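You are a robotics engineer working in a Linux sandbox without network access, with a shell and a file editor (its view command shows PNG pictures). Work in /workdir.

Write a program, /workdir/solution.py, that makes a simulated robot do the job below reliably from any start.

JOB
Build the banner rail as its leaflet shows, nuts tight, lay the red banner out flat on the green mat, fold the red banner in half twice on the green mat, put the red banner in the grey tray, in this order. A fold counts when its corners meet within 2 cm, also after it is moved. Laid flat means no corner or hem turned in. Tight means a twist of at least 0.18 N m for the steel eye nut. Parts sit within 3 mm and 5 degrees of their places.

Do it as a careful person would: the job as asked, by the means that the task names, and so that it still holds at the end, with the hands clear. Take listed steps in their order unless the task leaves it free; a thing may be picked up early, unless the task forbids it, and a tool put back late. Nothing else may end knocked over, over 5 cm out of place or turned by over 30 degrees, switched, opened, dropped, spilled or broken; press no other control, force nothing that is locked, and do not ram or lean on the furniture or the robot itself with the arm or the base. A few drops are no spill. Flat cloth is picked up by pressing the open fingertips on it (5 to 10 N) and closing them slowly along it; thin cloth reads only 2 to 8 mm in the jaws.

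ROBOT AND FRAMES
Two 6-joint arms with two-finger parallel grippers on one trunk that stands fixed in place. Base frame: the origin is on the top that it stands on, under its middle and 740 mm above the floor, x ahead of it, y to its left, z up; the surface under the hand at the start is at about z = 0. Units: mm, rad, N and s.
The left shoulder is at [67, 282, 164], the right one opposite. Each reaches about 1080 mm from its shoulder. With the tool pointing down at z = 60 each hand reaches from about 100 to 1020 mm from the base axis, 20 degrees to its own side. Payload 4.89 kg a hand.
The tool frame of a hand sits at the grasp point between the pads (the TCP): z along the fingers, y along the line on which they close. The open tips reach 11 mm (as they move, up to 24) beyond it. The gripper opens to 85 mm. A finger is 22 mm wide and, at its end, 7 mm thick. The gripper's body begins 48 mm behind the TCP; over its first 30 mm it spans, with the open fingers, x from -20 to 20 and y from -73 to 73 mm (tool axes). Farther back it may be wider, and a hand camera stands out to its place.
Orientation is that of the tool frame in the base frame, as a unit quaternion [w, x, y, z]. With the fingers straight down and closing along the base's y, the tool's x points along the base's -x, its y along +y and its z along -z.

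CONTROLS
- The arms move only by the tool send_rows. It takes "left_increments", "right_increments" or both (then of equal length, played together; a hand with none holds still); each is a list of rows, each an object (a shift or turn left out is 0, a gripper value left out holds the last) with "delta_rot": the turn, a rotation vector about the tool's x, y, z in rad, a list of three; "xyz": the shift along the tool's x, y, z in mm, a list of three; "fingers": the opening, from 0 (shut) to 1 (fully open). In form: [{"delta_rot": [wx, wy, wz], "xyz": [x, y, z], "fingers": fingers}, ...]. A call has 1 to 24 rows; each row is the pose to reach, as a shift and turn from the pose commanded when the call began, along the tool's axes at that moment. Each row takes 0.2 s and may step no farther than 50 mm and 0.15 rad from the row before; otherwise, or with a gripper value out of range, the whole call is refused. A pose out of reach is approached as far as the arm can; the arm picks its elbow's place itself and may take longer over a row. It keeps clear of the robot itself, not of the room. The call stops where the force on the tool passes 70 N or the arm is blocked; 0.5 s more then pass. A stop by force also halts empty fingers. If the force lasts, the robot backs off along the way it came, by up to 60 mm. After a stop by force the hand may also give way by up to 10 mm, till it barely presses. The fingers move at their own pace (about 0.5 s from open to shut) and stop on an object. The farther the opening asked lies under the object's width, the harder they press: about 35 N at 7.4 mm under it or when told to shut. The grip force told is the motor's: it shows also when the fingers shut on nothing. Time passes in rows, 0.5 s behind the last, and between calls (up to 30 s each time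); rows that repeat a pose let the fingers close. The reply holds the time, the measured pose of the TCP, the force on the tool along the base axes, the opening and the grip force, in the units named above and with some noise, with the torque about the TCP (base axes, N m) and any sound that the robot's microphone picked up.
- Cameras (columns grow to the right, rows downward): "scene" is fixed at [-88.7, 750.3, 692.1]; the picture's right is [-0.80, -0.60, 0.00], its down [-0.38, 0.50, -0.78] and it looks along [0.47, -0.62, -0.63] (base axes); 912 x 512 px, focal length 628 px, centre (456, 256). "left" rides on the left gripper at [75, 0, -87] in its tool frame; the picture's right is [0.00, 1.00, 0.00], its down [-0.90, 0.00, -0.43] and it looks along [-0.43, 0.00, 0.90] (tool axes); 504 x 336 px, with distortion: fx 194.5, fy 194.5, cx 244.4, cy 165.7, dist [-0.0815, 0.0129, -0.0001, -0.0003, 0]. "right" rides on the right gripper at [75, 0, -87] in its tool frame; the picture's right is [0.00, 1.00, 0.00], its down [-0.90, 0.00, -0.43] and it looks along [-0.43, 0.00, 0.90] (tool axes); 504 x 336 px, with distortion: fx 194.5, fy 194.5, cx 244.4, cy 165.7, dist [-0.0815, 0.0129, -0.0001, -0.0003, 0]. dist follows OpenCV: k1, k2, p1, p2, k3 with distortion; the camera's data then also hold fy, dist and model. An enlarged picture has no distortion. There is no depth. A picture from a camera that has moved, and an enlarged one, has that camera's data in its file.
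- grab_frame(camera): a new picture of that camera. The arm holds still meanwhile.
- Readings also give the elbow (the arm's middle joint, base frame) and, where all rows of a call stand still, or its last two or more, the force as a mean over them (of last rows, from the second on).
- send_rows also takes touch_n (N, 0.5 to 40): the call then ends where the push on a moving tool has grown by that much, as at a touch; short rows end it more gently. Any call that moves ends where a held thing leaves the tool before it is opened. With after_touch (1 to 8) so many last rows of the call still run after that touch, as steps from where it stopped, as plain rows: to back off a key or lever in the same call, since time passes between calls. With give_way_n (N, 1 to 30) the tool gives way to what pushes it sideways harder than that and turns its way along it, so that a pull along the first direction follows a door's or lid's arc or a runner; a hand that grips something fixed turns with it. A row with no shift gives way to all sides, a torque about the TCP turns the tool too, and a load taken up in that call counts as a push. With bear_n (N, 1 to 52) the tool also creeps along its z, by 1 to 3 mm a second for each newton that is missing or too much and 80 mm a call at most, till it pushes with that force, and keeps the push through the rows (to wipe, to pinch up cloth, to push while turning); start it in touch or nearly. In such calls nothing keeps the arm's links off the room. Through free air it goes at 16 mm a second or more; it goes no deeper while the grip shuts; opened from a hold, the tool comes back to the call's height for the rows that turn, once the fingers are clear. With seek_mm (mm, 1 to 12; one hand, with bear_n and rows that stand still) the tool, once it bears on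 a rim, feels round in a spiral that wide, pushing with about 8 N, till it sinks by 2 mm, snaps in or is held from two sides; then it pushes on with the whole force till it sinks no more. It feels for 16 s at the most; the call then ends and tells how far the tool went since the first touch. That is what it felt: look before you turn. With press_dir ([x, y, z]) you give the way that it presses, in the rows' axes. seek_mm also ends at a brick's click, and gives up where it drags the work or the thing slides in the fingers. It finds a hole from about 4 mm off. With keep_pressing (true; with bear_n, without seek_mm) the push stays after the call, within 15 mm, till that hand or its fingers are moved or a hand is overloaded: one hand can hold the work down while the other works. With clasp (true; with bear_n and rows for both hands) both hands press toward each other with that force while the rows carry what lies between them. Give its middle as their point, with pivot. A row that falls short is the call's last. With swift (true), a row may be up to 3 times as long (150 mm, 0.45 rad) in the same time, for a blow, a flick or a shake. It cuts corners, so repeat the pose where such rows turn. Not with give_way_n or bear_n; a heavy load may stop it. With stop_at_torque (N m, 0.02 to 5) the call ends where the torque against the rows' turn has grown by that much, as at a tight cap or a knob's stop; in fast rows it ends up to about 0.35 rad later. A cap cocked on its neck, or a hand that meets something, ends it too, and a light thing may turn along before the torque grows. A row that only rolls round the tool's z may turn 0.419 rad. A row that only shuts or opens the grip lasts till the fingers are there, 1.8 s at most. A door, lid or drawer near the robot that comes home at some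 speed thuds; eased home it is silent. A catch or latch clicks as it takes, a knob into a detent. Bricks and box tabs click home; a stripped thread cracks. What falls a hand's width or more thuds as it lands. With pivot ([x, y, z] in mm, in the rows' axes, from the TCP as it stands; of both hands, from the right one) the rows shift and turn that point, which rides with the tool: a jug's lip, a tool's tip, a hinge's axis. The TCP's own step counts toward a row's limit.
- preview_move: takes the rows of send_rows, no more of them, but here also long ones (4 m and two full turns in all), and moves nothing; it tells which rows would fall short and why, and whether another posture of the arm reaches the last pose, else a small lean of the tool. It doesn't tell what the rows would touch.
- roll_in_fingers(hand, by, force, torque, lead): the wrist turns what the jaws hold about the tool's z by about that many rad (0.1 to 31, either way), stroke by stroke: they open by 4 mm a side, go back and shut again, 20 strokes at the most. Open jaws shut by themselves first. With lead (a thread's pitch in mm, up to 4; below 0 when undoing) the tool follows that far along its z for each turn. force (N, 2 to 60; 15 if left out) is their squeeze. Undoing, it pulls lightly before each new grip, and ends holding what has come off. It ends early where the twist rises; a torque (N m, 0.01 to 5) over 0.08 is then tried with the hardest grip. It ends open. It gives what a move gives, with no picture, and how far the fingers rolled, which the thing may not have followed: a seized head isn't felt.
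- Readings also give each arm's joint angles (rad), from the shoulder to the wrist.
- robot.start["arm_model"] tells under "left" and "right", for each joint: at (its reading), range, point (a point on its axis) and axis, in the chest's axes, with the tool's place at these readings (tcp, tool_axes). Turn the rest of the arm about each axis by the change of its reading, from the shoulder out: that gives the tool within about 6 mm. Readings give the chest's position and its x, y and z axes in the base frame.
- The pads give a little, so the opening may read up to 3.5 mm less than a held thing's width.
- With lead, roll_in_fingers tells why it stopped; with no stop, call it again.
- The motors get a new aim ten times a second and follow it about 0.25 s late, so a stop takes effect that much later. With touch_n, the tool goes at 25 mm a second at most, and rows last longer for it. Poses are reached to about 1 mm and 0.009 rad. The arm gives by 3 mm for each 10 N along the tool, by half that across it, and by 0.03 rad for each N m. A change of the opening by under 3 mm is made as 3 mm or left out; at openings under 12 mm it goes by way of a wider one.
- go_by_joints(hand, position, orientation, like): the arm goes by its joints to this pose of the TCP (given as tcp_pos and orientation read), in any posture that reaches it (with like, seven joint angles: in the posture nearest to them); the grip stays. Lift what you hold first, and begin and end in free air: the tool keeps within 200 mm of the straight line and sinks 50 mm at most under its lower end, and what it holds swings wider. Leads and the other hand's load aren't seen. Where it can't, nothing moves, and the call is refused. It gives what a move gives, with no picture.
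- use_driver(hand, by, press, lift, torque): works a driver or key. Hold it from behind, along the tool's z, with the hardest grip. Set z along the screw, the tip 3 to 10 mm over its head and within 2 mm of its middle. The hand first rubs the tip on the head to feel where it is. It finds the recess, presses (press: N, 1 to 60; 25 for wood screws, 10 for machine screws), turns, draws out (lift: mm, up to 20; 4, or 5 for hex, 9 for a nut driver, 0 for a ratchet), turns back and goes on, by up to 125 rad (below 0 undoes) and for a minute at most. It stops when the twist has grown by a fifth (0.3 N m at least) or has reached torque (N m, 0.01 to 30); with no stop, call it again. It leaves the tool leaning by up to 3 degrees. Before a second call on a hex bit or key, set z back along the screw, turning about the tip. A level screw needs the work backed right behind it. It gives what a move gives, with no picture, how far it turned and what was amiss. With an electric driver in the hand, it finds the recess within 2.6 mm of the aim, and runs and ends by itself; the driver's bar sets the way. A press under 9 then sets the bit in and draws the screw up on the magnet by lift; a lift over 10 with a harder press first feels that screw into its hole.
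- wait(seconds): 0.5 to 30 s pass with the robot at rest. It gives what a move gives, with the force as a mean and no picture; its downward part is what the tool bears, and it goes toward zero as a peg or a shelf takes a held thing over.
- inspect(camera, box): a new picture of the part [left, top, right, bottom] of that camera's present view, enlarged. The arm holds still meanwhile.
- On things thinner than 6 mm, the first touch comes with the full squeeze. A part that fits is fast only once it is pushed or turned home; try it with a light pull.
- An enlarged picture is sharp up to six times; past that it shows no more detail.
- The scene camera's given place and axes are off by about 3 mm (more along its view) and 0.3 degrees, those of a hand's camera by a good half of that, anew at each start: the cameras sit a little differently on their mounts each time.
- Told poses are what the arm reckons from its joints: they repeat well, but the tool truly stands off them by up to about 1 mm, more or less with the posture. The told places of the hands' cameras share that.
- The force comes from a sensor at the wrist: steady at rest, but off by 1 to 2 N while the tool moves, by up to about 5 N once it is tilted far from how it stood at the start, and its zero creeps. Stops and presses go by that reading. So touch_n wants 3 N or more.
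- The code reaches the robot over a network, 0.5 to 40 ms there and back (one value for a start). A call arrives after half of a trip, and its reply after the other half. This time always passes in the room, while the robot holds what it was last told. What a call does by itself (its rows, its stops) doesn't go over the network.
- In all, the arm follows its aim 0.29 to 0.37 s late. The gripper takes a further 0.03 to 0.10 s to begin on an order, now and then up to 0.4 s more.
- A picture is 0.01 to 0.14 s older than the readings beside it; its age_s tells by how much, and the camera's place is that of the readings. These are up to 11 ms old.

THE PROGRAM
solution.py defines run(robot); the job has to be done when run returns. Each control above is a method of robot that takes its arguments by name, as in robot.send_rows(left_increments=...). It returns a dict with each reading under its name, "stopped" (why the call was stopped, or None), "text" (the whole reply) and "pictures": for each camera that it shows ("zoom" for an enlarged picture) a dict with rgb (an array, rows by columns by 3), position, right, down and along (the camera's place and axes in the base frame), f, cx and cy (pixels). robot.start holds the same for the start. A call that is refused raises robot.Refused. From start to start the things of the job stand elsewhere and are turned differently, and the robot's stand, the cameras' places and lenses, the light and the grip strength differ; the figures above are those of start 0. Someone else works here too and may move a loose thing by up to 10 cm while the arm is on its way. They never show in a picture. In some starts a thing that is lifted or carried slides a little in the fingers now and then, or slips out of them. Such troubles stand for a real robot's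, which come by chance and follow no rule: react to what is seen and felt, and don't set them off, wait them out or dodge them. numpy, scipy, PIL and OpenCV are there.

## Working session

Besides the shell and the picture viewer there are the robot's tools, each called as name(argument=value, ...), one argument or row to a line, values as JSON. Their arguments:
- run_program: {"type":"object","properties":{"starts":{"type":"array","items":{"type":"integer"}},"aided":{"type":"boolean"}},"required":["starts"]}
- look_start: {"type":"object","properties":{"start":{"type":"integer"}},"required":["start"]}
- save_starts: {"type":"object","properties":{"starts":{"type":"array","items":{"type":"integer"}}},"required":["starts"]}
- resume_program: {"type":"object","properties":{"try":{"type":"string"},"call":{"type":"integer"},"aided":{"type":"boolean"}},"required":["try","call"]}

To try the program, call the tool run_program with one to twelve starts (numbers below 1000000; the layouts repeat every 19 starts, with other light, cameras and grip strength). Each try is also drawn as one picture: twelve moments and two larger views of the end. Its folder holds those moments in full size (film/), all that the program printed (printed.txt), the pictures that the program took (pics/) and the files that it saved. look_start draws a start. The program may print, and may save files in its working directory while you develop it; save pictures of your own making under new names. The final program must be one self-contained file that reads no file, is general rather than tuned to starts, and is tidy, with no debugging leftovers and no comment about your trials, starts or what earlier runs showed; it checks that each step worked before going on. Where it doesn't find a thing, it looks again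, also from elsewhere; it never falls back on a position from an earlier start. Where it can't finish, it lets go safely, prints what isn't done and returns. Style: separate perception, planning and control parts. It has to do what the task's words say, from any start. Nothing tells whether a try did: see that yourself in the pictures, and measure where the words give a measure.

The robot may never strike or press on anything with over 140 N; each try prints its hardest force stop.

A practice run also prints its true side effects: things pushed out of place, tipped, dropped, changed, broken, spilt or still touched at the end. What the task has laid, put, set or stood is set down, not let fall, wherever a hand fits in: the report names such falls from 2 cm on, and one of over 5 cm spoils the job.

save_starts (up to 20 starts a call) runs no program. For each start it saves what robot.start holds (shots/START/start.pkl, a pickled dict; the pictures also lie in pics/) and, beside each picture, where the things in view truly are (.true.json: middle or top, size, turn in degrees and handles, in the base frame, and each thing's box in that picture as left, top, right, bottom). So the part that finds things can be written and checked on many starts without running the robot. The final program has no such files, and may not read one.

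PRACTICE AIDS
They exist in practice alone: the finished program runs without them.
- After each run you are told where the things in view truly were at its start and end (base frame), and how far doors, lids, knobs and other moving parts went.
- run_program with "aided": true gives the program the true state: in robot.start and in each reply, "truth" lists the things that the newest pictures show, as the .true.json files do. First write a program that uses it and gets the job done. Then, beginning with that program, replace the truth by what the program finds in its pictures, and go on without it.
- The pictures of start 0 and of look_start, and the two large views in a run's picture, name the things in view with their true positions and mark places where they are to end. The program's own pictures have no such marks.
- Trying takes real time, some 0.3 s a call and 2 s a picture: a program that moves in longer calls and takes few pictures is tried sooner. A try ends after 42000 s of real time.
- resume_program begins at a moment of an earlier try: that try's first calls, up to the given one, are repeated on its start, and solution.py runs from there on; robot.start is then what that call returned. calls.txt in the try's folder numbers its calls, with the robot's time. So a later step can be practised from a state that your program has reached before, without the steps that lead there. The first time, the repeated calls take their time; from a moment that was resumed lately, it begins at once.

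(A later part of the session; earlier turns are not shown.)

```bash
cd /workdir && cat src/60_rail.py src/80_run.py
```

```text
# ======================================================================================
# Control: handling the parts of the kit
# ======================================================================================

LEFT_PARK = (at_height(ARM_BASE["left"] + 480 * direction(2.25), 350), tool(2.25))
RIGHT_STANDBY = (vec(380, -330, 300), tool(0))
OVERVIEW = (vec(345, 0, 440), tool(0))
# Poses from which the table is searched, each with the areas (middle, half size) enlarged from there.
SEARCHES = (
    ((vec(450, 170, 360), tool(0)), ((380, 350, 105, 210), (560, 350, 105, 210), (430, -30, 160, 200))),
    ((vec(230, 170, 360), tool(math.pi, -0.15)), ((210, 350, 105, 210), (30, 300, 105, 200), (140, -30, 160, 200))),
    ((vec(330, 260, 300), tool(math.pi / 2, -0.15)), ((160, 400, 180, 130), (480, 400, 180, 130), (330, 200, 250, 100))),
    ((vec(400, -300, 360), tool(0)), ((380, -300, 170, 250), (380, -600, 170, 150))),
)


class Bench:
    """Finds, takes and sets down the parts of the kit, and keeps the idle arm out of the way."""

    def __init__(self, arms, eyes, scene):
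        self.arms, self.eyes, self.scene = arms, eyes, scene
        self.held = None

    def clear_for(self, hand):
        idle = other(hand)
        pose = LEFT_PARK if idle == "left" else RIGHT_STANDBY
        if norm(self.arms.position(idle) - pose[0]) > 30:
            self.arms.travel({idle: pose}, 200)

    def reach(self, hand, position, axes, clearance=140.0, **options):
        self.arms.travel({hand: (position, axes)}, clearance, **options)

    def overview(self):
        for shift in (vec(0, 0, 0), vec(40, -120, 30), vec(-40, 60, 30)):
            self.arms.travel({"left": LEFT_PARK, "right": (OVERVIEW[0] + shift, OVERVIEW[1])},
                             340 if self.scene.mat is None else 200)
            view = self.eyes.whole("right")
            mat = find_mat([view])
            if mat:
                self.scene.overview, self.scene.mat = view, mat
                self.scene.leaflet = self.arms.leaflet = find_leaflet(view, mat)
                self.scene.tray = find_tray(view, beside(mat), vec(260, 200))
                return
        raise Failed("the green mat was not found")

    def search(self, enough, strip_is_loose=False):
        """Looks over the table, pose by pose, until enough() holds."""
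        scene, views = self.scene, []
        self.clear_for("right")
        scene.parts = []
        for pose, areas in SEARCHES:
            self.arms.travel({"right": pose}, 200)
            new = [(self.eyes.area("right", vec(x, y), vec(dx, dy)), vec(x, y), vec(dx, dy)) for x, y, dx, dy in areas]
            views += [view for view, _, _ in new]
            if strip_is_loose:
                scene.rail = find_bar(views, RAIL_TOP, RAIL_SIZE, True) or scene.rail
                strip = find_bar(views, STRIP_THICKNESS, STRIP_SIZE, False)
                scene.strip = strip and Sighting(strip.xy, strip.angle, 1.0, "strip", scene.floor_at(strip.xy))
            covered = [Box(box.xy, box.angle, box.size + 14) for box in scene.covered()]
            for view, centre, half in new:
                for xy in find_specks(view, centre, half + 25, covered, scene.posts):
                    if all(norm(xy - part.xy) > 25 for part in scene.parts):
                        part = fit_part(self.eyes.spot("right", at_height(xy, 10), 40), xy, scene.floor_at(xy))
                        if part and scene.rail_is_clear_of(part):
                            scene.note(part)
            if len(views) > 3 * strip_is_loose and enough():
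                return True
        return False

    def calibrate(self):
        """Measures how the right camera sits on its hand, by turning it over the mat's grid."""
        for _ in range(2):
            spot, pictures = at_height(self.scene.free_spot((60, 60)).xy, MAT_TOP), []
            for roll, height, aside in ((-2.3, 80, 0), (-0.75, 45, 0), (0.8, 80, 0), (2.35, 45, 0), (2.35, 170, 60)):
                yaw = arm_heading("right", spot) + roll
                self.reach("right", spot + at_height(direction(yaw) * aside, height), tool(yaw), 0 if pictures else 200)
                pictures.append(self.eyes.spot("right", spot, 30).picture)
            mount, disagreement = calibrate_mount(pictures, spot)
            if disagreement < 0.8:
                self.eyes.mount["right"] = mount
                return
            self.overview()

    def look_down(self, point, radius):
        """A picture from close above with the right hand, which leans where it cannot stand upright."""
        self.clear_for("right")
        yaw = heading(point[:2] - ARM_BASE["right"])
        for yaw, pitch in ((0.0, 0.0), (yaw, -0.3), (yaw, -0.6)):
            axes = tool(yaw, pitch)
            position = point + at_height(direction(yaw) * 20, 0) - 75 * axes[:, 2]
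            if reach_margin("right", position, axes) > 5 and norm(position[:2] - ARM_BASE["left"]) > 190:
                break
        self.reach("right", position, axes, 120)
        return self.eyes.spot("right", point, radius)

    def choose_grasp(self, part):
        for grasp in grasp_options(part, self.scene)[:60]:
            route = self.arms.route(grasp.hand, (grasp.hover, grasp.axes), 140.0)
            self.clear_for(grasp.hand)
            if self.arms.can_follow(grasp.hand, route[1:] + [(grasp.position, grasp.axes)]):
                return grasp
        self.scene.forget(part.xy)
        raise Mishap(f"no hand reaches the {part.kind}")

    def check_from_hover(self, grasp):
        """The part as seen from above the grasp."""
        part = grasp.part
        view = self.eyes.spot(grasp.hand, at_height(part.xy, part.floor + 10), 38)
        if part.kind == "strip":
            seen = fit_outline(view, strip_sides(part.floor), part.xy, 6, part.angle + vec(-0.03, 0, 0.03))
            aside = abs((seen.xy - part.xy) @ across(direction(part.angle)))
            seen = part if seen.score > 0.3 and aside < (1.5 if grasp.is_plain() else 6) else None
        else:
            self.scene.forget(part.xy)
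            seen = fit_part(view, part.xy, part.floor)
            if seen:
                self.scene.note(seen)
        if seen is None:
            self.scene.parts = []
            raise Mishap(f"the {part.kind} is no longer where it was seen")
        return seen

    def take(self, part):
        """Grips and lifts a part; returns the grasp."""
        for _ in range(3):
            grasp = self.choose_grasp(part)
            self.reach(grasp.hand, grasp.hover, grasp.axes, opening=grasp.hold.opening)
            seen = self.check_from_hover(grasp)
            if seen.kind == part.kind and norm(seen.xy - part.xy) < 10 and (
                    part.kind == "flat spacer" or abs(math.sin(seen.angle - part.angle)) < 0.35):
                return self.grip(grasp.renewed(seen))
            part = seen
        raise Mishap(f"the {part.kind} looks different at each look")

    def grip(self, grasp):
        arms, hand = self.arms, grasp.hand
        arms.move(hand, grasp.position - 36 * grasp.axes[:, 2], grasp.axes)
        arms.move(hand, grasp.position, grasp.axes, touch_n=8)
        if norm(arms.position(hand) - grasp.position) < 3:
            arms.move(hand, opening=0)
            if self.holds(grasp):
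                grasp.position, grasp.axes = arms.position(hand), arms.axes(hand)
                self.held = grasp
                self.scene.forget(grasp.part.xy)
                arms.move(hand, grasp.position + 8 * UP - 25 * grasp.axes[:, 2], step=20)
                self.expect_held()
                return grasp
        self.scene.missed.append(grasp)
        self.let_go(hand, grasp.hold.opening + 4)
        raise Mishap(f"the fingers missed the {grasp.part.kind}")

    def holds(self, grasp):
        return -3.6 < self.arms.width(grasp.hand) - grasp.hold.width < 1.5

    def expect_held(self):
        if not self.holds(self.held):
            raise Mishap(f"the {self.held.part.kind} slipped")

    def lower(self, hand, position, touch_n=5.0):
        """Goes straight down to a touch, a little past the position at most; returns how far above it ended."""
        self.arms.move(hand, position - 3 * UP, touch_n=touch_n)
        return self.arms.position(hand)[2] - position[2]

    def let_go(self, hand, opening):
        self.arms.move(hand, opening=opening)
        self.arms.shift(hand, -50 * self.arms.axes(hand)[:, 2])
        if self.held and self.held.hand == hand:
            self.held = None

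    def set_aside(self):
        """Puts the held part on a bare spot of the mat, turned so that the right hand takes it easily."""
        grasp = self.held
        part, hand = grasp.part, grasp.hand
        spot = self.scene.free_spot(STRIP_SIZE + 20 if part.kind == "strip" else (70, 70))
        turns = np.arange(0, 6, math.pi / 3) if part.kind == "flat spacer" else spot.angle - part.angle + vec(0, math.pi)
        poses = []
        for turned in turns:
            axes = turn(UP * turned) @ (leaned(grasp.axes, grasp.towards, -0.9) if part.kind == "tipped spacer" else grasp.axes)
            offset = axes @ grasp.axes.T @ (grasp.position - at_height(part.xy, part.floor + 7))
            position = at_height(spot.xy, MAT_TOP + 7) + offset
            cramped = max(0.0, 30 - reach_margin(hand, position, axes))
            poses.append((abs(wrist_roll(hand, position, axes)) + cramped, turned, position, axes))
        _, turned, position, axes = min(poses, key=lambda pose: pose[0])
        self.clear_for(hand)
        self.reach(hand, position + 16 * UP, axes, 130 if self.scene.posts else 95, step=60)
        self.expect_held()
        self.lower(hand, position - 5 * UP, 4.0)
        placed = Sighting(spot.xy, part.angle + turned, 1.0, part.kind.replace("tipped", "flat"), MAT_TOP)
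        if part.kind == "strip":
            self.scene.strip = placed
        else:
            self.scene.note(placed)
        self.let_go(hand, grasp.hold.opening + 6)

    def stand_up(self):
        """Hands a lying nut to the left hand, which holds it by its eye and stands it on the mat."""
        arms, grasp, part = self.arms, self.held, self.held.part
        foot, axis, _ = part_frame(part.kind, part.xy, part.angle, part.floor)
        eye_in_hand = grasp.axes.T @ (foot + EYE_HEIGHT * axis - grasp.position) * (1, 0, 1)
        axis_in_hand = unit(grasp.axes.T @ axis * (1, 0, 1))
        spot = self.scene.free_spot((70, 70)).xy
        side = 1 if axis_in_hand[0] < 0 else -1
        giving = tool(side * math.pi / 2, -side * 0.93)
        axis = giving @ axis_in_hand
        taking = np.c_[-1 * vec(1, 0, 0), np.cross(axis, vec(1, 0, 0)), -axis]
        meeting = at_height(spot, 150)
        self.reach("right", meeting - giving @ eye_in_hand, giving, 140, step=70)
        self.expect_held()
        arms.travel({"left": (meeting + 75 * axis, taking)}, 300, opening=26)
        arms.move("left", arms.position("right") + arms.axes("right") @ eye_in_hand + 16 * axis, taking, step=25)
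        arms.move("left", opening=0)
        taken = Grasp(Sighting(spot, 0.0, 1.0, "standing nut", MAT_TOP), HOLDS["standing nut"][0], "left", 0.0)
        if not self.holds(taken):
            self.let_go("left", 30)
            raise Mishap("the left hand missed the nut's eye")
        self.let_go("right", 40)
        self.held = taken
        arms.move("right", at_height(spot + vec(0, -260), 220), tool(side * math.pi / 2, -side * 0.3), step=70, swing=0.2)
        arms.move("left", taken.position + 12 * UP, taken.axes, step=35)
        self.expect_held()
        self.lower("left", taken.position - 10 * UP, 4.0)
        self.scene.note(taken.part)
        self.let_go("left", 26)

    def recover(self):
        """After a mishap: sets down what is still held, and forgets places that may have changed."""
        arms, grasp = self.arms, self.held
        if grasp and self.holds(grasp):
            try:
                self.set_aside()
            except Mishap:
                self.lower(grasp.hand, at_height(arms.position(grasp.hand), 26), 4.0)
        if self.held:
            self.let_go(grasp.hand, grasp.hold.opening + 6)
            self.scene.parts = []


# ======================================================================================
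# Control: building the rail
# ======================================================================================

STRIP_TOP = RAIL_TOP + STRIP_THICKNESS
WRIST_RANGE = 2.85
THREAD_OVERRUN = 0.28  # the thread takes whole half turns and this much more; the eyes end along the rail
THREAD_PITCH, SNUG_TORQUE, TIGHT_TORQUE = 1.0, 0.13, 0.33


class RailBuilder:
    """Puts the strip, the spacers and the eye nuts on the rail's studs, as the leaflet shows."""

    def __init__(self, arms, eyes, scene, bench):
        self.arms, self.eyes, self.scene, self.bench = arms, eyes, scene, bench
        self.studs, self.home = [], []

    def build(self):
        self.find_kit()
        self.bench.calibrate()
        self.achieve(self.fit_strip, "the strip is not on the rail")
        for index in range(2):
            self.achieve(lambda: self.fit_spacer(index), "a spacer is not on its stud")
        for index in range(2):
            self.achieve(lambda: self.fit_nut(index), "an eye nut is not tight")

    def achieve(self, step, complaint):
        """Repeats a step until it ends without a mishap."""
        for _ in range(8):
            try:
                return step()
            except Mishap as mishap:
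                print("trying again:", mishap)
                self.bench.recover()
        raise Failed(complaint)

    def find_kit(self):
        if not self.bench.search(lambda: self.scene.rail and self.scene.strip, strip_is_loose=True):
            raise Failed("the rail and its strip were not both found")

    def look_at_stud(self, xy, foot):
        """Where the stud near xy stands, and whether the strip and a spacer are on it."""
        view = self.bench.look_down(at_height(xy, STUD_TOP - 10), 32)
        seen = fit_outline(view, stud(foot), xy, 9, blur=0.6)
        if seen.score < 0.25:
            raise Mishap("a stud was not seen")
        _, bar = shade_round(view, at_height(seen.xy + 22 * unit(self.scene.rail.xy - xy), STRIP_TOP), 4.0)
        return seen.xy, bar < 0.22, is_white(view, Sighting(seen.xy, 0.0, 1.0, "flat spacer", STRIP_TOP))

    def measure_rail(self, foot):
        """Measures both studs; tells whether the strip lies on them."""
        looks = [self.look_at_stud(self.scene.rail.point(s * STUD_OFFSET), foot) for s in (-1, 1)]
        span = looks[1][0] - looks[0][0]
        if abs(norm(span) - 2 * STUD_OFFSET) > 2:
            raise Mishap("the studs were not seen clearly")
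        self.studs = [look[0] for look in looks]
        self.home = self.home or list(self.studs)
        self.scene.rail = Box(np.mean(self.studs, 0), heading(span), RAIL_SIZE)
        return all(look[1] for look in looks)

    def measure_strip(self):
        strip, holes = self.scene.strip, []
        for angle in (strip.angle, strip.angle + math.pi):
            hole = at_height(strip.xy + STUD_OFFSET * direction(angle), strip.floor + STRIP_THICKNESS)
            view = self.bench.look_down(hole, 43)
            holes.append(fit_outline(view, strip_end(strip.floor), hole[:2], 9, angle + vec(-0.04, 0, 0.04), 0.6))
        span = holes[0].xy - holes[1].xy
        if min(hole.score for hole in holes) < 0.25 or abs(norm(span) - 2 * STUD_OFFSET) > 2.5:
            raise Mishap("the strip's holes were not seen")
        return Sighting((holes[0].xy + holes[1].xy) / 2, heading(span), 1.0, "strip", strip.floor)

    def fit_strip(self):
        bench, scene = self.bench, self.scene
        try:
            if not bench.choose_grasp(scene.strip).is_plain():
                bench.take(scene.strip)
                bench.set_aside()
            self.measure_rail(RAIL_TOP)
            grasp = bench.take(self.measure_strip())
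            self.thread_on(scene.rail.xy, RAIL_TOP, wrap(scene.rail.angle - grasp.part.angle, math.pi))
            bench.let_go("right", grasp.hold.opening)
            if not self.measure_rail(STRIP_TOP):
                raise Mishap("the strip is not seen on the rail")
        except Mishap:
            bench.recover()
            self.find_kit()
            raise
        scene.strip = None

    def thread_on(self, xy, seat, turned):
        """Lowers the held part, turned by this angle, over the studs until its underside is at the seat."""
        arms, bench, grasp = self.arms, self.bench, self.bench.held
        offset = grasp.axes.T @ (at_height(grasp.part.xy, grasp.part.floor) - grasp.position) * (1, 0, 1)
        axes = turn(UP * turned) @ grasp.axes
        seated = at_height(xy, seat) - axes @ offset
        above = seated + (STUD_TOP + 3 - seat) * UP
        bench.reach("right", above + 8 * UP, axes, above[2] + (40 if self.scene.posts else 15), step=60)
        arms.move("right", above, axes, step=12)
        bench.expect_held()
        if bench.lower("right", seated) > 1.3 and bench.holds(grasp):
            arms.roll("right", 0, 1, bear_n=8, seek_mm=3)
        if not bench.holds(grasp) or not -4 < arms.position("right")[2] - seated[2] < 2.2:
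            arms.move("right", at_height(arms.position("right"), above[2] + 10), step=15)
            raise Mishap(f"the {grasp.part.kind} did not go on")

    def fetch(self, kind, lying):
        """Gets a part of this kind into the right hand, upright; returns the grasp."""
        bench, scene = self.bench, self.scene

        def wanted():
            return [part for part in scene.parts if part.kind in (kind, lying)]

        for _ in range(4):
            if not wanted() and not bench.search(wanted):
                raise Failed(f"no {kind.split()[1]} was found")
            grasp = bench.take(min(wanted(), key=lambda part: norm(part.xy - scene.mat.xy) - 1000 * (part.kind == kind)))
            if grasp.is_plain() and grasp.part.kind == kind:
                return grasp
            if grasp.is_plain() and grasp.part.kind == "lying nut":
                bench.stand_up()
            else:
                bench.set_aside()
        raise Mishap(f"no {kind} is in the hand")

    def fit_spacer(self, index):
        grasp = self.fetch("flat spacer", "tipped spacer")
        self.thread_on(self.studs[index], STRIP_TOP, -grasp.yaw)
        self.bench.let_go("right", grasp.hold.opening)
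        self.studs[index], _, has_spacer = self.look_at_stud(self.studs[index], STRIP_TOP + SPACER_HEIGHT)
        if not has_spacer:
            raise Mishap("the spacer is not seen on its stud")

    def fit_nut(self, index):
        seat = STRIP_TOP + SPACER_HEIGHT
        if self.scene.posts:
            self.studs[index] = self.look_at_stud(self.studs[index], seat)[0]
        grasp = self.fetch("standing nut", "lying nut")
        wound = arm_heading("right", at_height(self.studs[index], 90)) + WRIST_RANGE
        yaw = wound - (wound - self.scene.rail.angle - THREAD_OVERRUN) % math.pi
        self.thread_on(self.studs[index], STUD_TOP - 2.2, yaw - grasp.yaw)
        self.screw_down(self.home[index])
        self.scene.posts.append(at_height(self.home[index], seat + EYE_HEIGHT + EYE_RADIUS + EYE_WIRE))

    def screw_down(self, home):
        """Starts the thread under a light push, then turns the nut half a turn at a time until it is tight."""
        arms = self.arms
        arms.roll("right", 0, 1, bear_n=6)
        height, turned = arms.position("right")[2], WRIST_RANGE - arms.joints("right")[-1]
        arms.roll("right", turned, 0.39, bear_n=6)
        for _ in range(18):
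            if not self.regrip(home, height - THREAD_PITCH * turned / (2 * math.pi)):
                break
            rest, start = arms.state["right_ft_torque"][2], arms.joints("right")[-1]
            snug = arms.roll("right", math.pi, 0.4, bear_n=4, stop_at_torque=SNUG_TORQUE)["stopped"]
            if snug and self.tighten(rest):
                self.bench.let_go("right", 40)
                if turned < 3 * 2 * math.pi:
                    raise Failed("an eye nut jammed before it was down")
                return
            turned += arms.joints("right")[-1] - start
        self.bench.let_go("right", 40)
        raise Mishap("the nut did not come tight")

    def regrip(self, xy, height):
        """Lets the nut's eye go, turns back by half a turn and takes it again."""
        position, axes = at_height(xy, height), leveled(self.arms.aim["right"][1])
        stages = [(position, axes, None), (None, None, 40)]
        stages += [(None, axes @ turn(UP * -math.pi * k / 2)) for k in (1, 2)] + [(None, None, 0)]
        self.arms.follow([{"right": stage} for stage in stages], swing=0.42)
        return self.bench.holds(self.bench.held)

    def tighten(self, rest):
        """Turns on slowly; tells whether the full twist was reached before the wrist ran out of room."""
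        arms = self.arms
        while arms.joints("right")[-1] < 2.9:
            twist = arms.state["right_ft_torque"][2] - rest
            if twist < -0.06:
                arms.roll("right", 0.07, 0.04)
            elif twist > TIGHT_TORQUE - 0.04 or arms.roll("right", min(0.7, 3.0 - arms.joints("right")[-1]), 0.03,
                                                         stop_at_torque=TIGHT_TORQUE - twist)["stopped"]:
                return True
        return False


# ======================================================================================
# The job
# ======================================================================================

def let_go_safely(bench, banner):
    """Sets down whatever is held and lifts the hands clear."""
    try:
        if bench.held:
            bench.recover()
        elif bench.scene.mat:
            banner.fingers.recover()
    except (Mishap, Failed) as trouble:
        print("the hands are not clear:", trouble)


def run(robot):
    arms, scene = Arms(robot), Scene()
    eyes = Eyes(arms)
    bench, banner = Bench(arms, eyes, scene), BannerJob(arms, eyes, scene)
    undone = "the rail, and laying out, folding and putting away the banner"
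    try:
        bench.overview()
        RailBuilder(arms, eyes, scene, bench).build()
        undone = "the banner is not folded in the tray"
        banner.do()
    except (Mishap, Failed) as trouble:
        let_go_safely(bench, banner)
        print(f"not done: {undone} ({trouble})")
    else:
        print("done: the rail is built and the banner lies folded in the tray")
```

```bash
cd /workdir && cat src/70_cloth.py
```

```text
# ======================================================================================
# Control: handling cloth
# ======================================================================================

SURVEY_HALF = vec(200, 340)
LOOKOUTS = ((400, -480), (250, -100), (480, 100))


class Fingers:
    """Looks at the banner, pinches it up, carries it, lets it go and slides it."""

    def __init__(self, arms, eyes, scene):
        self.arms, self.eyes, self.scene = arms, eyes, scene

    def standby(self, hand):
        return at_height(on_mat(self.scene.mat, 30, SIDE[hand] * 440), 280), tool(ahead_of(self.scene.mat))

    def look_over(self, xy, height=370.0):
        """Takes the right hand high above a place, and the left one out of its way."""
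        arms, mat = self.arms, self.scene.mat
        away = xy - ARM_BASE["right"]
        xy = ARM_BASE["right"] + unit(away) * np.clip(norm(away), 290, 750)
        if arms.position("left")[1] < xy[1] + 120 or norm(arms.position("left") - arms.position("right")) < 300:
            aside = aloft("right", at_height(on_mat(mat, -60, -190), 230), ahead_of(mat))
            arms.travel({"left": self.standby("left"), "right": aside}, 140, opening=44)
        arms.travel({"left": self.standby("left"), "right": (at_height(xy, height), tool(ahead_of(mat)))}, 140, opening=44)

    def survey(self):
        """The banner as the right hand sees it from above."""
        mat = self.scene.mat
        self.look_over(on_mat(mat, -20, 0))
        cloth = find_cloth(self.eyes.area("right", mat.xy, SURVEY_HALF), mat, mat.xy, SURVEY_HALF)
        if cloth and not cloth.cut_off:
            return cloth
        for lookout in (None,) + LOOKOUTS:
            if lookout:
                self.look_over(vec(*lookout))
            cloth = find_cloth(self.eyes.whole("right"), mat, mat.xy, vec(400, 700), 2.5)
            if cloth:
                self.look_over(vec(cloth.centre[0] + 30, min(cloth.centre[1], mat.xy[1] + 120)))
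                return find_cloth(self.eyes.area("right", cloth.centre, 290), mat, cloth.centre, 290) or cloth
        raise Failed("the banner is not to be seen")

    def tips(self, hand):
        position, axes = self.arms.aim[hand]
        return position + TIP_REACH * axes[:, 2]

    def holds(self, hand):
        return self.arms.width(hand) > 0.4

    def carry(self, stages, **options):
        """Follows stages with cloth in the hands that they name."""
        self.arms.follow(stages, **options)
        for hand in HANDS:
            goals = [stage[hand][0] for stage in stages if hand in stage]
            if goals and not self.holds(hand):
                raise Mishap(f"the banner slipped out of the {hand} hand")
            if goals:
                self.arms.expect_at(hand, goals[-1], 15.0)

    def rise(self, hands, height, step=30):
        self.arms.follow([{hand: (self.arms.position(hand) + height * UP,) for hand in hands}], step=step)

    def come_over(self, touches, cloth, thickness):
        """Brings the hands over their spots and sees that the cloth, if one is given, lies where it lay."""
        over = {touch.hand: hovering(touch, 76)[:2] for touch in touches}
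        idle = other(touches[0].hand)
        if idle not in over and not 0.4 < self.arms.width(idle) < 16:
            over[idle] = self.standby(idle)
        self.arms.travel(over, 130, opening=max(touches[0].opening, 20))
        if cloth:
            self.expect_unmoved(touches[-1], cloth, 1.5 * thickness)

    def come_down(self, touches, cloth, thickness):
        self.come_over(touches, cloth, thickness)
        self.arms.follow([{touch.hand: hovering(touch, thickness) for touch in touches}], step=30)

    def expect_unmoved(self, touch, cloth, slack):
        """Compares what a hand sees round its spot with the cloth as it was seen before."""
        near = find_cloth(self.eyes.area(touch.hand, touch.spot, 100), self.scene.mat, touch.spot, 100, 2.0)
        if near:
            depths = cloth.depth(near.plan.xy[near.plan.seen])
            if np.mean(np.where(near.mask[near.plan.seen], depths < -slack, depths > slack)) < 0.06:
                return
        raise Mishap("the banner is no longer where it was seen")

    def press(self, strokes, force, gap):
        """Presses on the cloth, gap below the fingertips, and runs {hand: [(level shift, opening)]} on it."""
        tracks = {}
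        for hand, stroke in strokes.items():
            position, axes = self.arms.aim[hand]
            tracks[hand] = [(position, axes, None)] * (3 + math.ceil(gap / 3)) + [
                (position + at_height(shift, 0), axes, opening) for shift, opening in stroke]
        self.arms.play(tracks, bear_n=force)

    def pinch(self, pinches, cloth, thickness):
        """Pinches the cloth up a little; puts it back and says so if a hand has nothing."""
        self.come_down(pinches, cloth, thickness)
        count = max(3, round(pinches[0].opening / 15))
        strokes = {pinch.hand: [(pinch.inward * share * pinch.drift * pinch.opening / 2, pinch.opening * (1 - share))
                                for share in [*np.arange(1, count + 1) / count, 1]] for pinch in pinches}
        self.press(strokes, 7.0, thickness)
        self.rise(strokes, 25, 13)
        caught = all(map(self.holds, strokes))
        if not caught:
            self.rise(strokes, -20, 20)
            self.unpinch(pinches)
        return caught

    def unpinch(self, pinches, extra=0.0):
        """Sets the fingertips down and spreads the ridge between them, the outer one going further by extra."""
        self.press({pinch.hand: [(-pinch.inward * share * (pinch.drift * pinch.opening / 2 + extra), pinch.opening * share)
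                                 for share in (1 / 3, 2 / 3, 1, 1)] for pinch in pinches}, 5.0, 6.0)
        self.rise([pinch.hand for pinch in pinches], 60)

    def draw_off(self, stage):
        """Eases the jaws and takes them off the cloth by way of a stage, which lays the held ridge down."""
        halfway = {hand: ((self.arms.aim[hand][0] + position) / 2, axes) for hand, (position, axes) in stage.items()}
        self.arms.follow([{hand: (None, None, 18) for hand in stage}, halfway,
                          {hand: (*pose, 38) for hand, pose in stage.items()}, {},
                          {hand: (position + 50 * UP,) for hand, (position, _) in stage.items()}], step=25)

    def back_off(self, hand):
        """Eases the jaws and backs them straight off the cloth, which leaves the held ridge standing."""
        tips, axes = self.tips(hand), self.arms.aim[hand][1]
        self.arms.follow([{hand: (*in_reach(hand, tips + rise * UP - back * axes[:, 2], axes), opening), "rows": 2}
                          for rise, back, opening in ((3, 0, 16), (3, 45, 16), (45, 45, 38))])

    def slide(self, slides, cloth=None):
        """Presses on the banner and moves it over the mat."""
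        self.come_down(slides, cloth, 6.0)
        count = int(np.clip(math.ceil(max(norm(slide.shift) for slide in slides) / 12), 2, 18))
        self.press({slide.hand: [(slide.shift * k / count, None) for k in range(1, count + 1)] for slide in slides}, 8.0, 6.0)
        self.rise([slide.hand for slide in slides], 40)

    def wipe(self, wipes, cloth):
        """Runs the shut fingertips just clear of the cloth, which tips over what stands up, and presses at the end."""
        self.come_over(wipes, cloth, 6.0)
        self.arms.follow([{wipe.hand: hovering(wipe._replace(spot=wipe.spot + share * wipe.shift), gap) for wipe in wipes}
                          for share, gap in ((0, 5), (0.24, 4.5), (0.44, 8), (0.76, 7), (1, 4))], step=25)
        self.press({wipe.hand: [] for wipe in wipes}, 8.0, 4.0)
        self.arms.follow([{wipe.hand: (self.arms.position(wipe.hand) + height * UP, None, opening) for wipe in wipes}
                          for height, opening in ((20, 0), (50, 30))])

    def recover(self):
        """After a mishap: lays what is still held on the mat, and draws the hands up and out."""
        arms, mat = self.arms, self.scene.mat
        holding = [hand for hand in HANDS if 0.4 < arms.width(hand) < 16]
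        if holding:
            spread = 130 if len(holding) > 1 else 190
            yaws = {hand: split_yaw(arms.aim[hand][1])[0] for hand in holding}
            lift = {hand: aloft(hand, at_height(self.tips(hand), max(self.tips(hand)[2], 110)), yaws[hand]) for hand in holding}
            over, down = ({hand: aloft(hand, at_height(on_mat(mat, 30, SIDE[hand] * spread), height), yaws[hand])
                           for hand in holding} for height in (110, 22))
            arms.follow([lift, over, down], step=40)
        arms.follow([{hand: (None, None, 44) for hand in HANDS}])
        for hand in HANDS:
            tips = self.tips(hand)
            away = tips[:2] - ARM_BASE[hand]
            clear = at_height(ARM_BASE[hand] + unit(away) * max(norm(away), 270), max(tips[2], 110))
            arms.move(hand, *in_reach(hand, clear, arms.aim[hand][1]))


class Spreader:
    """Opens the banner.

    Hung from one corner it trails the opposite one. Laid by these two it shows a third, which has a
    long hem in common with the first; laid by that hem it opens. What is left is slid out.
    """

    def __init__(self, arms, eyes, scene, fingers):
        self.arms, self.eyes, self.scene, self.fingers = arms, eyes, scene, fingers
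        self.misses, self.hem_lays, self.held_side = 0, 0, 0.0
        self.pulled_side = self.bunch = None
        self.tried = []  # what was done to the open banner since it was last laid

    def improve(self, sheet):
        """Takes one step toward a flat banner."""
        if not (sheet.is_open() and self.smooth(sheet) or self.by_hem(sheet)):
            self.by_corners(sheet.cloth)

    def smooth(self, sheet):
        """Wipes the tips down, then pulls out slack and opens corners by turns; tells whether there is hope in it."""
        tried, index = self.tried, int(np.argmax(sheet.gaps))
        if "wipe" not in tried:
            for count, wipes in enumerate(corner_wipes(sheet, self.scene)):
                self.fingers.wipe(wipes, None if count else sheet.cloth)
            tried.append("wipe")
            return True
        if not sheet.lies_on(self.scene.mat, 8):
            slides = placing_slides(sheet, self.scene) if tried.count("place") < 3 else None
            if slides:
                tried.append("place")
                self.fingers.slide(slides, sheet.cloth)
            return bool(slides)
        wide = sheet.gaps[index] > 2.4 * EAR_GAP
        if sheet.gaps[index] >= EAR_GAP and (tried[-1] == "stretch" or wide and tried[-1] != "scrape"):
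            moves = scrape_slides(sheet, index, self.scene) if tried.count("scrape") < 2 else None
            if moves:
                tried.append("scrape")
                self.fingers.slide(moves[0], sheet.cloth)
                self.fingers.slide(moves[1])
                return True
            if wide:
                return False
        self.pulled_side, slides = stretch_slides(sheet, self.scene, self.pulled_side)
        if not slides or tried.count("stretch") >= 4:
            return False
        tried.append("stretch")
        self.fingers.slide(slides, sheet.cloth)
        return True

    def pinch(self, pinches, cloth, thickness):
        caught = self.fingers.pinch(pinches, cloth, thickness)
        self.misses = 0 if caught else self.misses + 1
        if not caught:
            raise Mishap("the fingers did not get the banner")

    def by_hem(self, sheet):
        """Lays the banner by the ends of a long hem; tells whether it had one worth taking."""
        cloth = sheet.cloth
        if self.misses > 1 or self.hem_lays >= (3 if cloth.area > 0.85 * BANNER_SIZE.prod() else 1):
            return False
        for a, b, side in sorted(long_hems(cloth, self.scene.mat), key=lambda hem: (2 * self.held_side + 1) * hem[2]):
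            pinches = [leg_pinch(hand, cloth, tip, [leg_toward(tip, partner.xy, 0.9)], self.scene, 6 * self.misses)
                       for hand, tip, partner in (("left", a, b), ("right", b, a))]
            if all(pinches) and (side != self.held_side or cloth.area > 0.9 * BANNER_SIZE.prod()):
                self.pinch(pinches, cloth, 7)
                self.hem_lays += 1
                self.lay_by_hem(pinches, side)
                return True
        return False

    def by_corners(self, cloth):
        """Hangs the banner from its likeliest corner, lays it by a diagonal and, if it can, goes on to a hem."""
        first, front = self.take_first_corner(cloth)
        self.hem_lays, self.held_side, self.bunch, self.tried = 0, 0.0, None, []
        self.draw_out(first, cloth.centre)
        second = self.take_opposite_corner()
        if second is None:
            self.bunch = self.fingers.tips("right")[:2]
            return self.let_go_of(first)
        self.lay([second, first], 1, 215, (-150, 120), 440, 0)
        self.fingers.unpinch([second], 20)
        third = self.take_next_corner(first, front)
        if third is None:
            return self.fingers.unpinch([first], 20)
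        self.lay_by_hem([third, first], -1)

    def take_first_corner(self, cloth):
        """Returns the right hand's pinch and the face that it holds."""
        options = corner_pinches(cloth, self.scene, self.bunch)[:2]
        if self.misses >= len(options):
            options += filter(lambda option: option[0], [(heap_pinch("right", cloth, self.scene), None)])
        if not options:
            return self.fetch_back(cloth)
        pinch, front = options[self.misses % len(options)]
        self.pinch([pinch], cloth, 14)
        return pinch, front

    def fetch_back(self, cloth):
        """Has the left hand take a banner that lies beyond the right one's reach; it is then laid on the mat."""
        pinch = heap_pinch("left", cloth, self.scene)
        if pinch is None:
            raise Failed("the banner lies out of reach")
        self.pinch([pinch], cloth, 14)
        raise Mishap("the banner lay beyond the right hand's reach")

    def draw_out(self, pinch, middle):
        """Lifts the banner until it hangs free, and draws it along the mat as it comes down."""
        mat = self.scene.mat
        change, top = pinch.turn_to_partner(mat), on_mat(mat, 0, 220)
        stages = [{"right": aloft("right", at_height(xy, height), pinch.yaw - change * share)}
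                  for xy, height, share in ((middle, 200, 2 / 3), ((middle + top) / 2, 400, 1 / 3), (top, 490, 0))]
        self.fingers.carry(stages[:2] + [{**stages[2], "rows": 5}, {"rows": 3}], step=60, swing=0.3)
        self.fingers.carry([{"right": aloft("right", at_height(on_mat(mat, 0, left), height), pinch.yaw)}
                            for left, height in ((195, 470), (-30, 270), (-240, 75))], step=45)

    def let_go_of(self, pinch):
        self.arms.follow([{"right": aloft("right", at_height(self.fingers.tips("right"), 18), pinch.yaw)},
                          {"right": (None, None, 44), "rows": 2}], step=30)

    def look_from_left(self, middle, half):
        mat = self.scene.mat
        self.arms.travel({"left": (at_height(on_mat(mat, -25, 120), 310), tool(ahead_of(mat)))}, 200, opening=44)
        if not self.fingers.holds("right"):
            raise Mishap("the banner slipped out of the right hand")
        return find_cloth(self.eyes.area("left", middle, half), mat, middle, half)

    def take_opposite_corner(self):
        """Pinches the trailing end with the left hand."""
        held = self.fingers.tips("right")
        for attempt in range(3):
            cloth = self.look_from_left(on_mat(self.scene.mat, 0, 110), vec(170, 230))
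            tips = [tip for tip in (cloth.tips() if cloth else []) if norm(tip.xy - held[:2]) > 270]
            if not tips:
                return None
            tip = max(tips, key=lambda tip: norm(tip.xy - held[:2]) + 12 * cornerness(tip))
            toward = unit(held[:2] - tip.xy)
            legs = sorted(tip.legs, key=lambda leg: -min(leg.length, 80) - 20 * leg.along @ toward)
            pinch = leg_pinch("left", cloth, tip, legs, self.scene, 6 * attempt)
            if pinch and self.fingers.pinch([pinch], cloth, 9):
                pinch.pull_along(toward)
                return pinch
        return None

    def take_next_corner(self, first, front):
        """Pinches, with the left hand, a corner on top that has a long hem in common with the right hand's."""
        mat, held = self.scene.mat, self.fingers.tips("right")[:2]
        for attempt in range(2):
            cloth = self.look_from_left(on_mat(mat, -10, 40), vec(190, 260))
            tips = [tip for tip in (cloth.tips() if cloth else []) if 330 < norm(tip.xy - held) < 445
                    and (held - tip.xy) @ direction(ahead_of(mat)) > 100 and leg_toward(tip, held, 0.85)]
            tip = max(tips, key=cornerness, default=None)
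            if tip is None or cornerness(tip) < 0 or tip.front != front:
                return None
            pinch = leg_pinch("left", cloth, tip, [leg_toward(tip, held, 0.85)], self.scene, 6 * attempt)
            if pinch and self.fingers.pinch([pinch], cloth, 7):
                first.slant = math.pi / 2 * round(first.slant / (math.pi / 2) + 0.5)
                return pinch
        return None

    def lay_by_hem(self, pinches, side):
        self.held_side, self.tried = side, []
        self.lay(pinches, side, 250, (-165, 140) if side > 0 else (185, -108), 375, 45)
        self.fingers.unpinch(pinches, 20)

    def abreast(self, pinches, ahead, left, gap, height):
        """A stage with both hands side by side over the mat."""
        spots = {hand: on_mat(self.scene.mat, ahead, left + SIDE[hand] * gap / 2) for hand in HANDS}
        return {pinch.hand: aloft(pinch.hand, at_height(spots[pinch.hand], height), pinch.yaw) for pinch in pinches}

    def tauten(self, stage_for, gap, longest):
        """Widens the gap between the hands until the cloth pulls; returns the gap."""
        arms, way = self.arms, at_height(self.scene.mat.basis[0], 0)
        slack = arms.force("right") - arms.force("left")
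        while gap < longest:
            pull = (arms.force("right") - arms.force("left") - slack) @ way / 2
            if pull > 0.9:
                return gap - min(10.0, 2 * pull)
            gap = min(longest, gap + (20 if pull < 0.4 else 10))
            self.fingers.carry([stage_for(gap), {}, {}])
        return gap

    def lay(self, pinches, way, depth, course, longest, left):
        """Lifts the banner by two pinches until it hangs by depth, and draws it over the mat as it comes down."""
        mat, (start, end) = self.scene.mat, course
        tips = {hand: self.fingers.tips(hand) for hand in HANDS}
        gap = min(longest, norm(tips["left"] - tips["right"]))
        changes = {pinch.hand: pinch.turn_to_partner(mat) for pinch in pinches}
        stages = []
        for share, height in ((0.3, 0.5 * depth), (0.65, 0.9 * depth), (1.0, depth + 45)):
            stages.append({})
            for pinch in pinches:
                goal = on_mat(mat, start, left + SIDE[pinch.hand] * gap / 2)
                xy = goal + (1 - share) * (tips[pinch.hand][:2] - goal)
                yaw = pinch.yaw - (1 - share) * changes[pinch.hand]
                stages[-1][pinch.hand] = aloft(pinch.hand, at_height(xy, height), yaw)
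        self.fingers.carry(stages + [{"rows": 3}], step=45)
        gap = self.tauten(lambda gap: self.abreast(pinches, start, left, gap, depth + 45), gap, longest)
        stages = [self.abreast(pinches, start + way * ahead, left, gap - 8 * (height < 50), height)
                  for ahead, height in descent(depth, abs(end - start))]
        last = {"rows": 2}
        for pinch in pinches:
            spot = on_mat(mat, end, left + SIDE[pinch.hand] * (gap / 2 - 20))
            axes = stance(pinch.hand, [spot, spot - pinch.inward * 42], pinch.yaw, pinch.opening, self.scene)
            axes = aloft(pinch.hand, at_height(spot, 0), pinch.yaw)[1] if axes is None else axes
            last[pinch.hand] = by_tips(at_height(spot, MAT_TOP + 7 + 11 * abs(axes[2, 0])), axes)
        self.fingers.carry(stages + [last], step=42)


class Folder:
    """Hangs the banner by its middle and lays it down halved, then turns its far half over onto the near one."""

    def __init__(self, arms, eyes, scene, fingers):
        self.arms, self.eyes, self.scene, self.fingers = arms, eyes, scene, fingers

    def fold(self, sheet):
        """Tells whether the flat banner was in reach."""
        pinches = fold_pinches(sheet, self.scene)
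        if pinches:
            self.first_fold(sheet, pinches)
            self.second_fold(self.find_flap())
        return bool(pinches)

    def held_at(self, pinches, middle, height, tilt):
        """A stage with the held line across the mat and the hands leaning to the left by tilt."""
        mat, line, stage = self.scene.mat, pinches[0].spot - pinches[1].spot, {}
        for pinch in pinches:
            spot = middle + direction(ahead_of(mat)) * SIDE[pinch.hand] * norm(line) / 2
            axes = leaned(turn(UP * wrap(ahead_of(mat) - heading(line))) @ pinch.axes, mat.angle, tilt)
            stage[pinch.hand] = in_reach(pinch.hand, at_height(spot, height), axes)
        return stage

    def first_fold(self, sheet, pinches):
        """Ends with the fold between the arms, and its far end still in the left hand.

        The weave makes hanging cloth lean to one side of its face, so it is drawn along a little aslant.
        """
        mat, fingers = self.scene.mat, self.fingers
        if not fingers.pinch(pinches, sheet.cloth, 6):
            raise Mishap("the fingers did not get the banner")
        slant, left = (1 if sheet.front else -1), np.clip(mat.local(vec(mat.xy[0], 20))[0], 30, 220)
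        start, end = on_mat(mat, -30 * slant, left - 275), on_mat(mat, 20 * slant, left)
        fingers.carry([{pinch.hand: (self.arms.aim[pinch.hand][0] + 100 * UP,) for pinch in pinches},
                       self.held_at(pinches, start, HALF_HANG + 24, 0.3)], step=30)
        stages = [self.held_at(pinches, start + unit(end - start) * ahead, height, tilt)
                  for (ahead, height), tilt in zip(descent(HALF_HANG, norm(end - start)), (0.35, 0.35, 0.35, 0.6))]
        fingers.carry(stages + [self.held_at(pinches, end, 12, 0.6)], step=30)
        fingers.draw_off({"right": self.held_at(pinches, end + 35 * mat.basis[0], 28, 0.6)["right"]})

    def find_flap(self):
        """Looks at the halved banner and sees that its loose hems lie on one another."""
        mat, held = self.scene.mat, self.fingers.tips("left")
        middle = held[:2] - 128 * direction(ahead_of(mat)) - 100 * mat.basis[0]
        self.arms.travel({"right": aloft("right", at_height(middle - 70 * mat.basis[0], 270), ahead_of(mat))}, 85, opening=85)
        cloth = find_cloth(self.eyes.area("right", middle, vec(185, 160)), mat, middle, vec(185, 160))
        sheet = cloth and Sheet(cloth, mat)
        flap = sheet and Flap(sheet.corners[3], sheet.corners[2], held)
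        if not (flap and sheet.has_even_hems() and norm(flap.places["left"] - (HALF_HANG, FOLD_INSET)) < 20):
            raise Mishap("the first fold is not even")
        return flap

    def second_fold(self, flap):
        """Ends with all four corners at the near right, and the first fold at the left."""
        arms, fingers = self.arms, self.fingers
        position, axes = flap.clamping()
        arms.travel({"right": (position - 80 * axes[:, 2], axes)}, 140, opening=85)
        fingers.carry(flap.raising(), step=30)
        self.clamp(position)
        fingers.carry(flap.standing(), step=25)
        fingers.carry(flap.laying(self.find_near_corner(flap)), step=25)
        position, axes = arms.aim["right"]
        fingers.draw_off({"right": (position + 32 * flap.inward + 25 * UP, axes)})
        fingers.back_off("left")

    def clamp(self, position):
        self.arms.follow([{"right": (position,)}] + [{"right": (None, None, opening)} for opening in (65, 45, 28, 12, 0, 0)], step=25)
        if self.arms.width("right") < 1.7:
            self.fingers.back_off("right")
            raise Mishap("the right hand did not get both layers")

    def find_near_corner(self, flap):
        """Where the corner that stays on the mat has been dragged to."""
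        former = flap.near_corner()
        cloth = find_cloth(self.eyes.area("right", former, 85), self.scene.mat, former, 85)
        corner = cloth and cloth.tip_at(np.argmax(cloth.outline @ (flap.inward - flap.along)[:2])).xy
        if corner is None or norm(corner - former) > 40:
            raise Mishap("the banner did not stay on its place")
        return corner


class Stower:
    """Hangs the folded banner by its four corners and lays it down along the tray."""

    def __init__(self, arms, eyes, scene, fingers):
        self.arms, self.eyes, self.scene, self.fingers = arms, eyes, scene, fingers

    def find_tray(self):
        scene = self.scene
        for guess in [scene.tray or beside(scene.mat)] + [Box(xy, ahead_of(scene.mat), TRAY_SIZE) for xy in LOOKOUTS]:
            self.fingers.look_over(guess.xy + (40, 0), 340)
            scene.tray = find_tray(self.eyes.whole("right"), guess, vec(240, 200))
            if scene.tray:
                return
        raise Failed("the grey tray was not found")

    def stow(self, sheet):
        arms, fingers, scene, packet = self.arms, self.fingers, self.scene, Packet(sheet)
        self.find_tray()
        self.raise_fold(packet, sheet.cloth)
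        self.clamp(packet)
        arms.travel({"left": fingers.standby("left")}, 140, opening=44)
        fingers.carry(packet.lifting(), step=30)
        arms.travel(packet.over(scene.tray, -60, 275, 1.4), 275, 40, 0.145)
        scene.tray = find_tray(self.eyes.whole("right"), scene.tray, 120) or scene.tray
        fingers.carry(packet.laying(scene.tray), step=25)
        tips, axes, out = fingers.tips("right"), arms.aim["right"][1], at_height(scene.tray.basis[0], 0)
        arms.follow([{"right": (*by_tips(tips + out * run + UP * rise, axes), opening), "rows": 2}
                     for run, rise, opening in ((0, 0, 16), (14, 14, 20), (28, 45, 20), (28, 90, 38))], step=25)

    def raise_fold(self, packet, cloth):
        """Brings both hands to the packet, and humps it up with the left one."""
        arms, wide, (position, axes) = self.arms, packet.arching(85), packet.entering()[0]
        arms.travel({"left": hovering(wide, 76)[:2], "right": (position - 130 * axes[:, 2], axes)}, 130, opening=85)
        self.fingers.expect_unmoved(wide, cloth, 14)
        arms.follow([{"left": hovering(wide, 8.4), "right": (position, axes, packet.OPENING)}, {}], step=25)
        self.fingers.press({"left": []}, 7.0, 9.0)
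        sunk = arms.aim["left"][0] - hovering(wide, 0)[0]
        openings = (85, 78, 70, 61, 52, 42, 42, 42, 42)
        poses = [hovering(packet.arching(opening), 0) for opening in openings[1:]]
        arms.play({"left": [(position + sunk, axes, opening) for (position, axes, _), opening in zip(poses, openings)]})

    def clamp(self, packet):
        arms = self.arms
        arms.follow([{"right": pose} for pose in packet.entering()[1:]], step=8)
        arms.follow(packet.clamping())
        position = arms.aim["left"][0]
        arms.follow([{"left": (position + 8 * UP, None, 56)}, {"left": (position + 90 * UP,)}], step=30)
        if arms.width("right") < 3.9:
            position, axes = packet.knife(*packet.CLAMPED, 2)
            arms.follow([{"right": (position, axes, packet.OPENING), "rows": 3}, {"right": (position - 70 * axes[:, 2],)}], step=25)
            raise Mishap("the right hand did not get all four layers")

    def survey(self):
        """The banner in the tray, or None if it is not seen there."""
        tray = self.scene.tray
        self.fingers.look_over(tray.xy + (50, 0), 300)
        view = self.eyes.area("right", tray.xy, 200)
        tray = self.scene.tray = find_tray(view, tray, 60) or tray
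        cloth = find_cloth(view, Box(tray.xy, tray.angle, TRAY_SIZE - 24), tray.xy, 200, z=TRAY_FLOOR + 5)
        return cloth if cloth and not cloth.cut_off else None


class BannerJob:
    """Looks at the banner again and again, and does what its state calls for."""

    LEFT_TO_DO = ("laying the banner flat", "folding it", "putting it in the tray")

    def __init__(self, arms, eyes, scene):
        self.scene, self.fingers = scene, Fingers(arms, eyes, scene)
        self.spreader = Spreader(arms, eyes, scene, self.fingers)
        self.folder = Folder(arms, eyes, scene, self.fingers)
        self.stower = Stower(arms, eyes, scene, self.fingers)
        self.stage = 0  # seen so far, in this order: 1 flat, 2 quartered

    def do(self):
        for _ in range(45):
            try:
                if self.step():
                    return
            except Mishap as mishap:
                print("trying again:", mishap)
                self.fingers.recover()
        raise Failed(self.LEFT_TO_DO[self.stage] + " did not succeed")

    def step(self):
        """Tells whether the banner lies folded in the tray afterwards."""
        mat = self.scene.mat
        sheet = Sheet(self.fingers.survey(), mat)
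        if self.stage and sheet.is_quartered(22) and sheet.lies_on(mat, 15):
            self.stage = 2
            self.stower.stow(sheet)
            return self.is_stowed()
        if sheet.is_flat() and sheet.lies_on(mat, 8) and self.spreader.tried:
            self.stage = 1
            if self.folder.fold(sheet):
                return False
        self.stage = 0
        self.spreader.improve(sheet)
        return False

    def is_stowed(self):
        cloth = self.stower.survey()
        sheet = cloth and Sheet(cloth, self.scene.tray)
        return bool(sheet) and sheet.is_quartered(36) and sheet.lies_on(self.scene.tray, 0)
```

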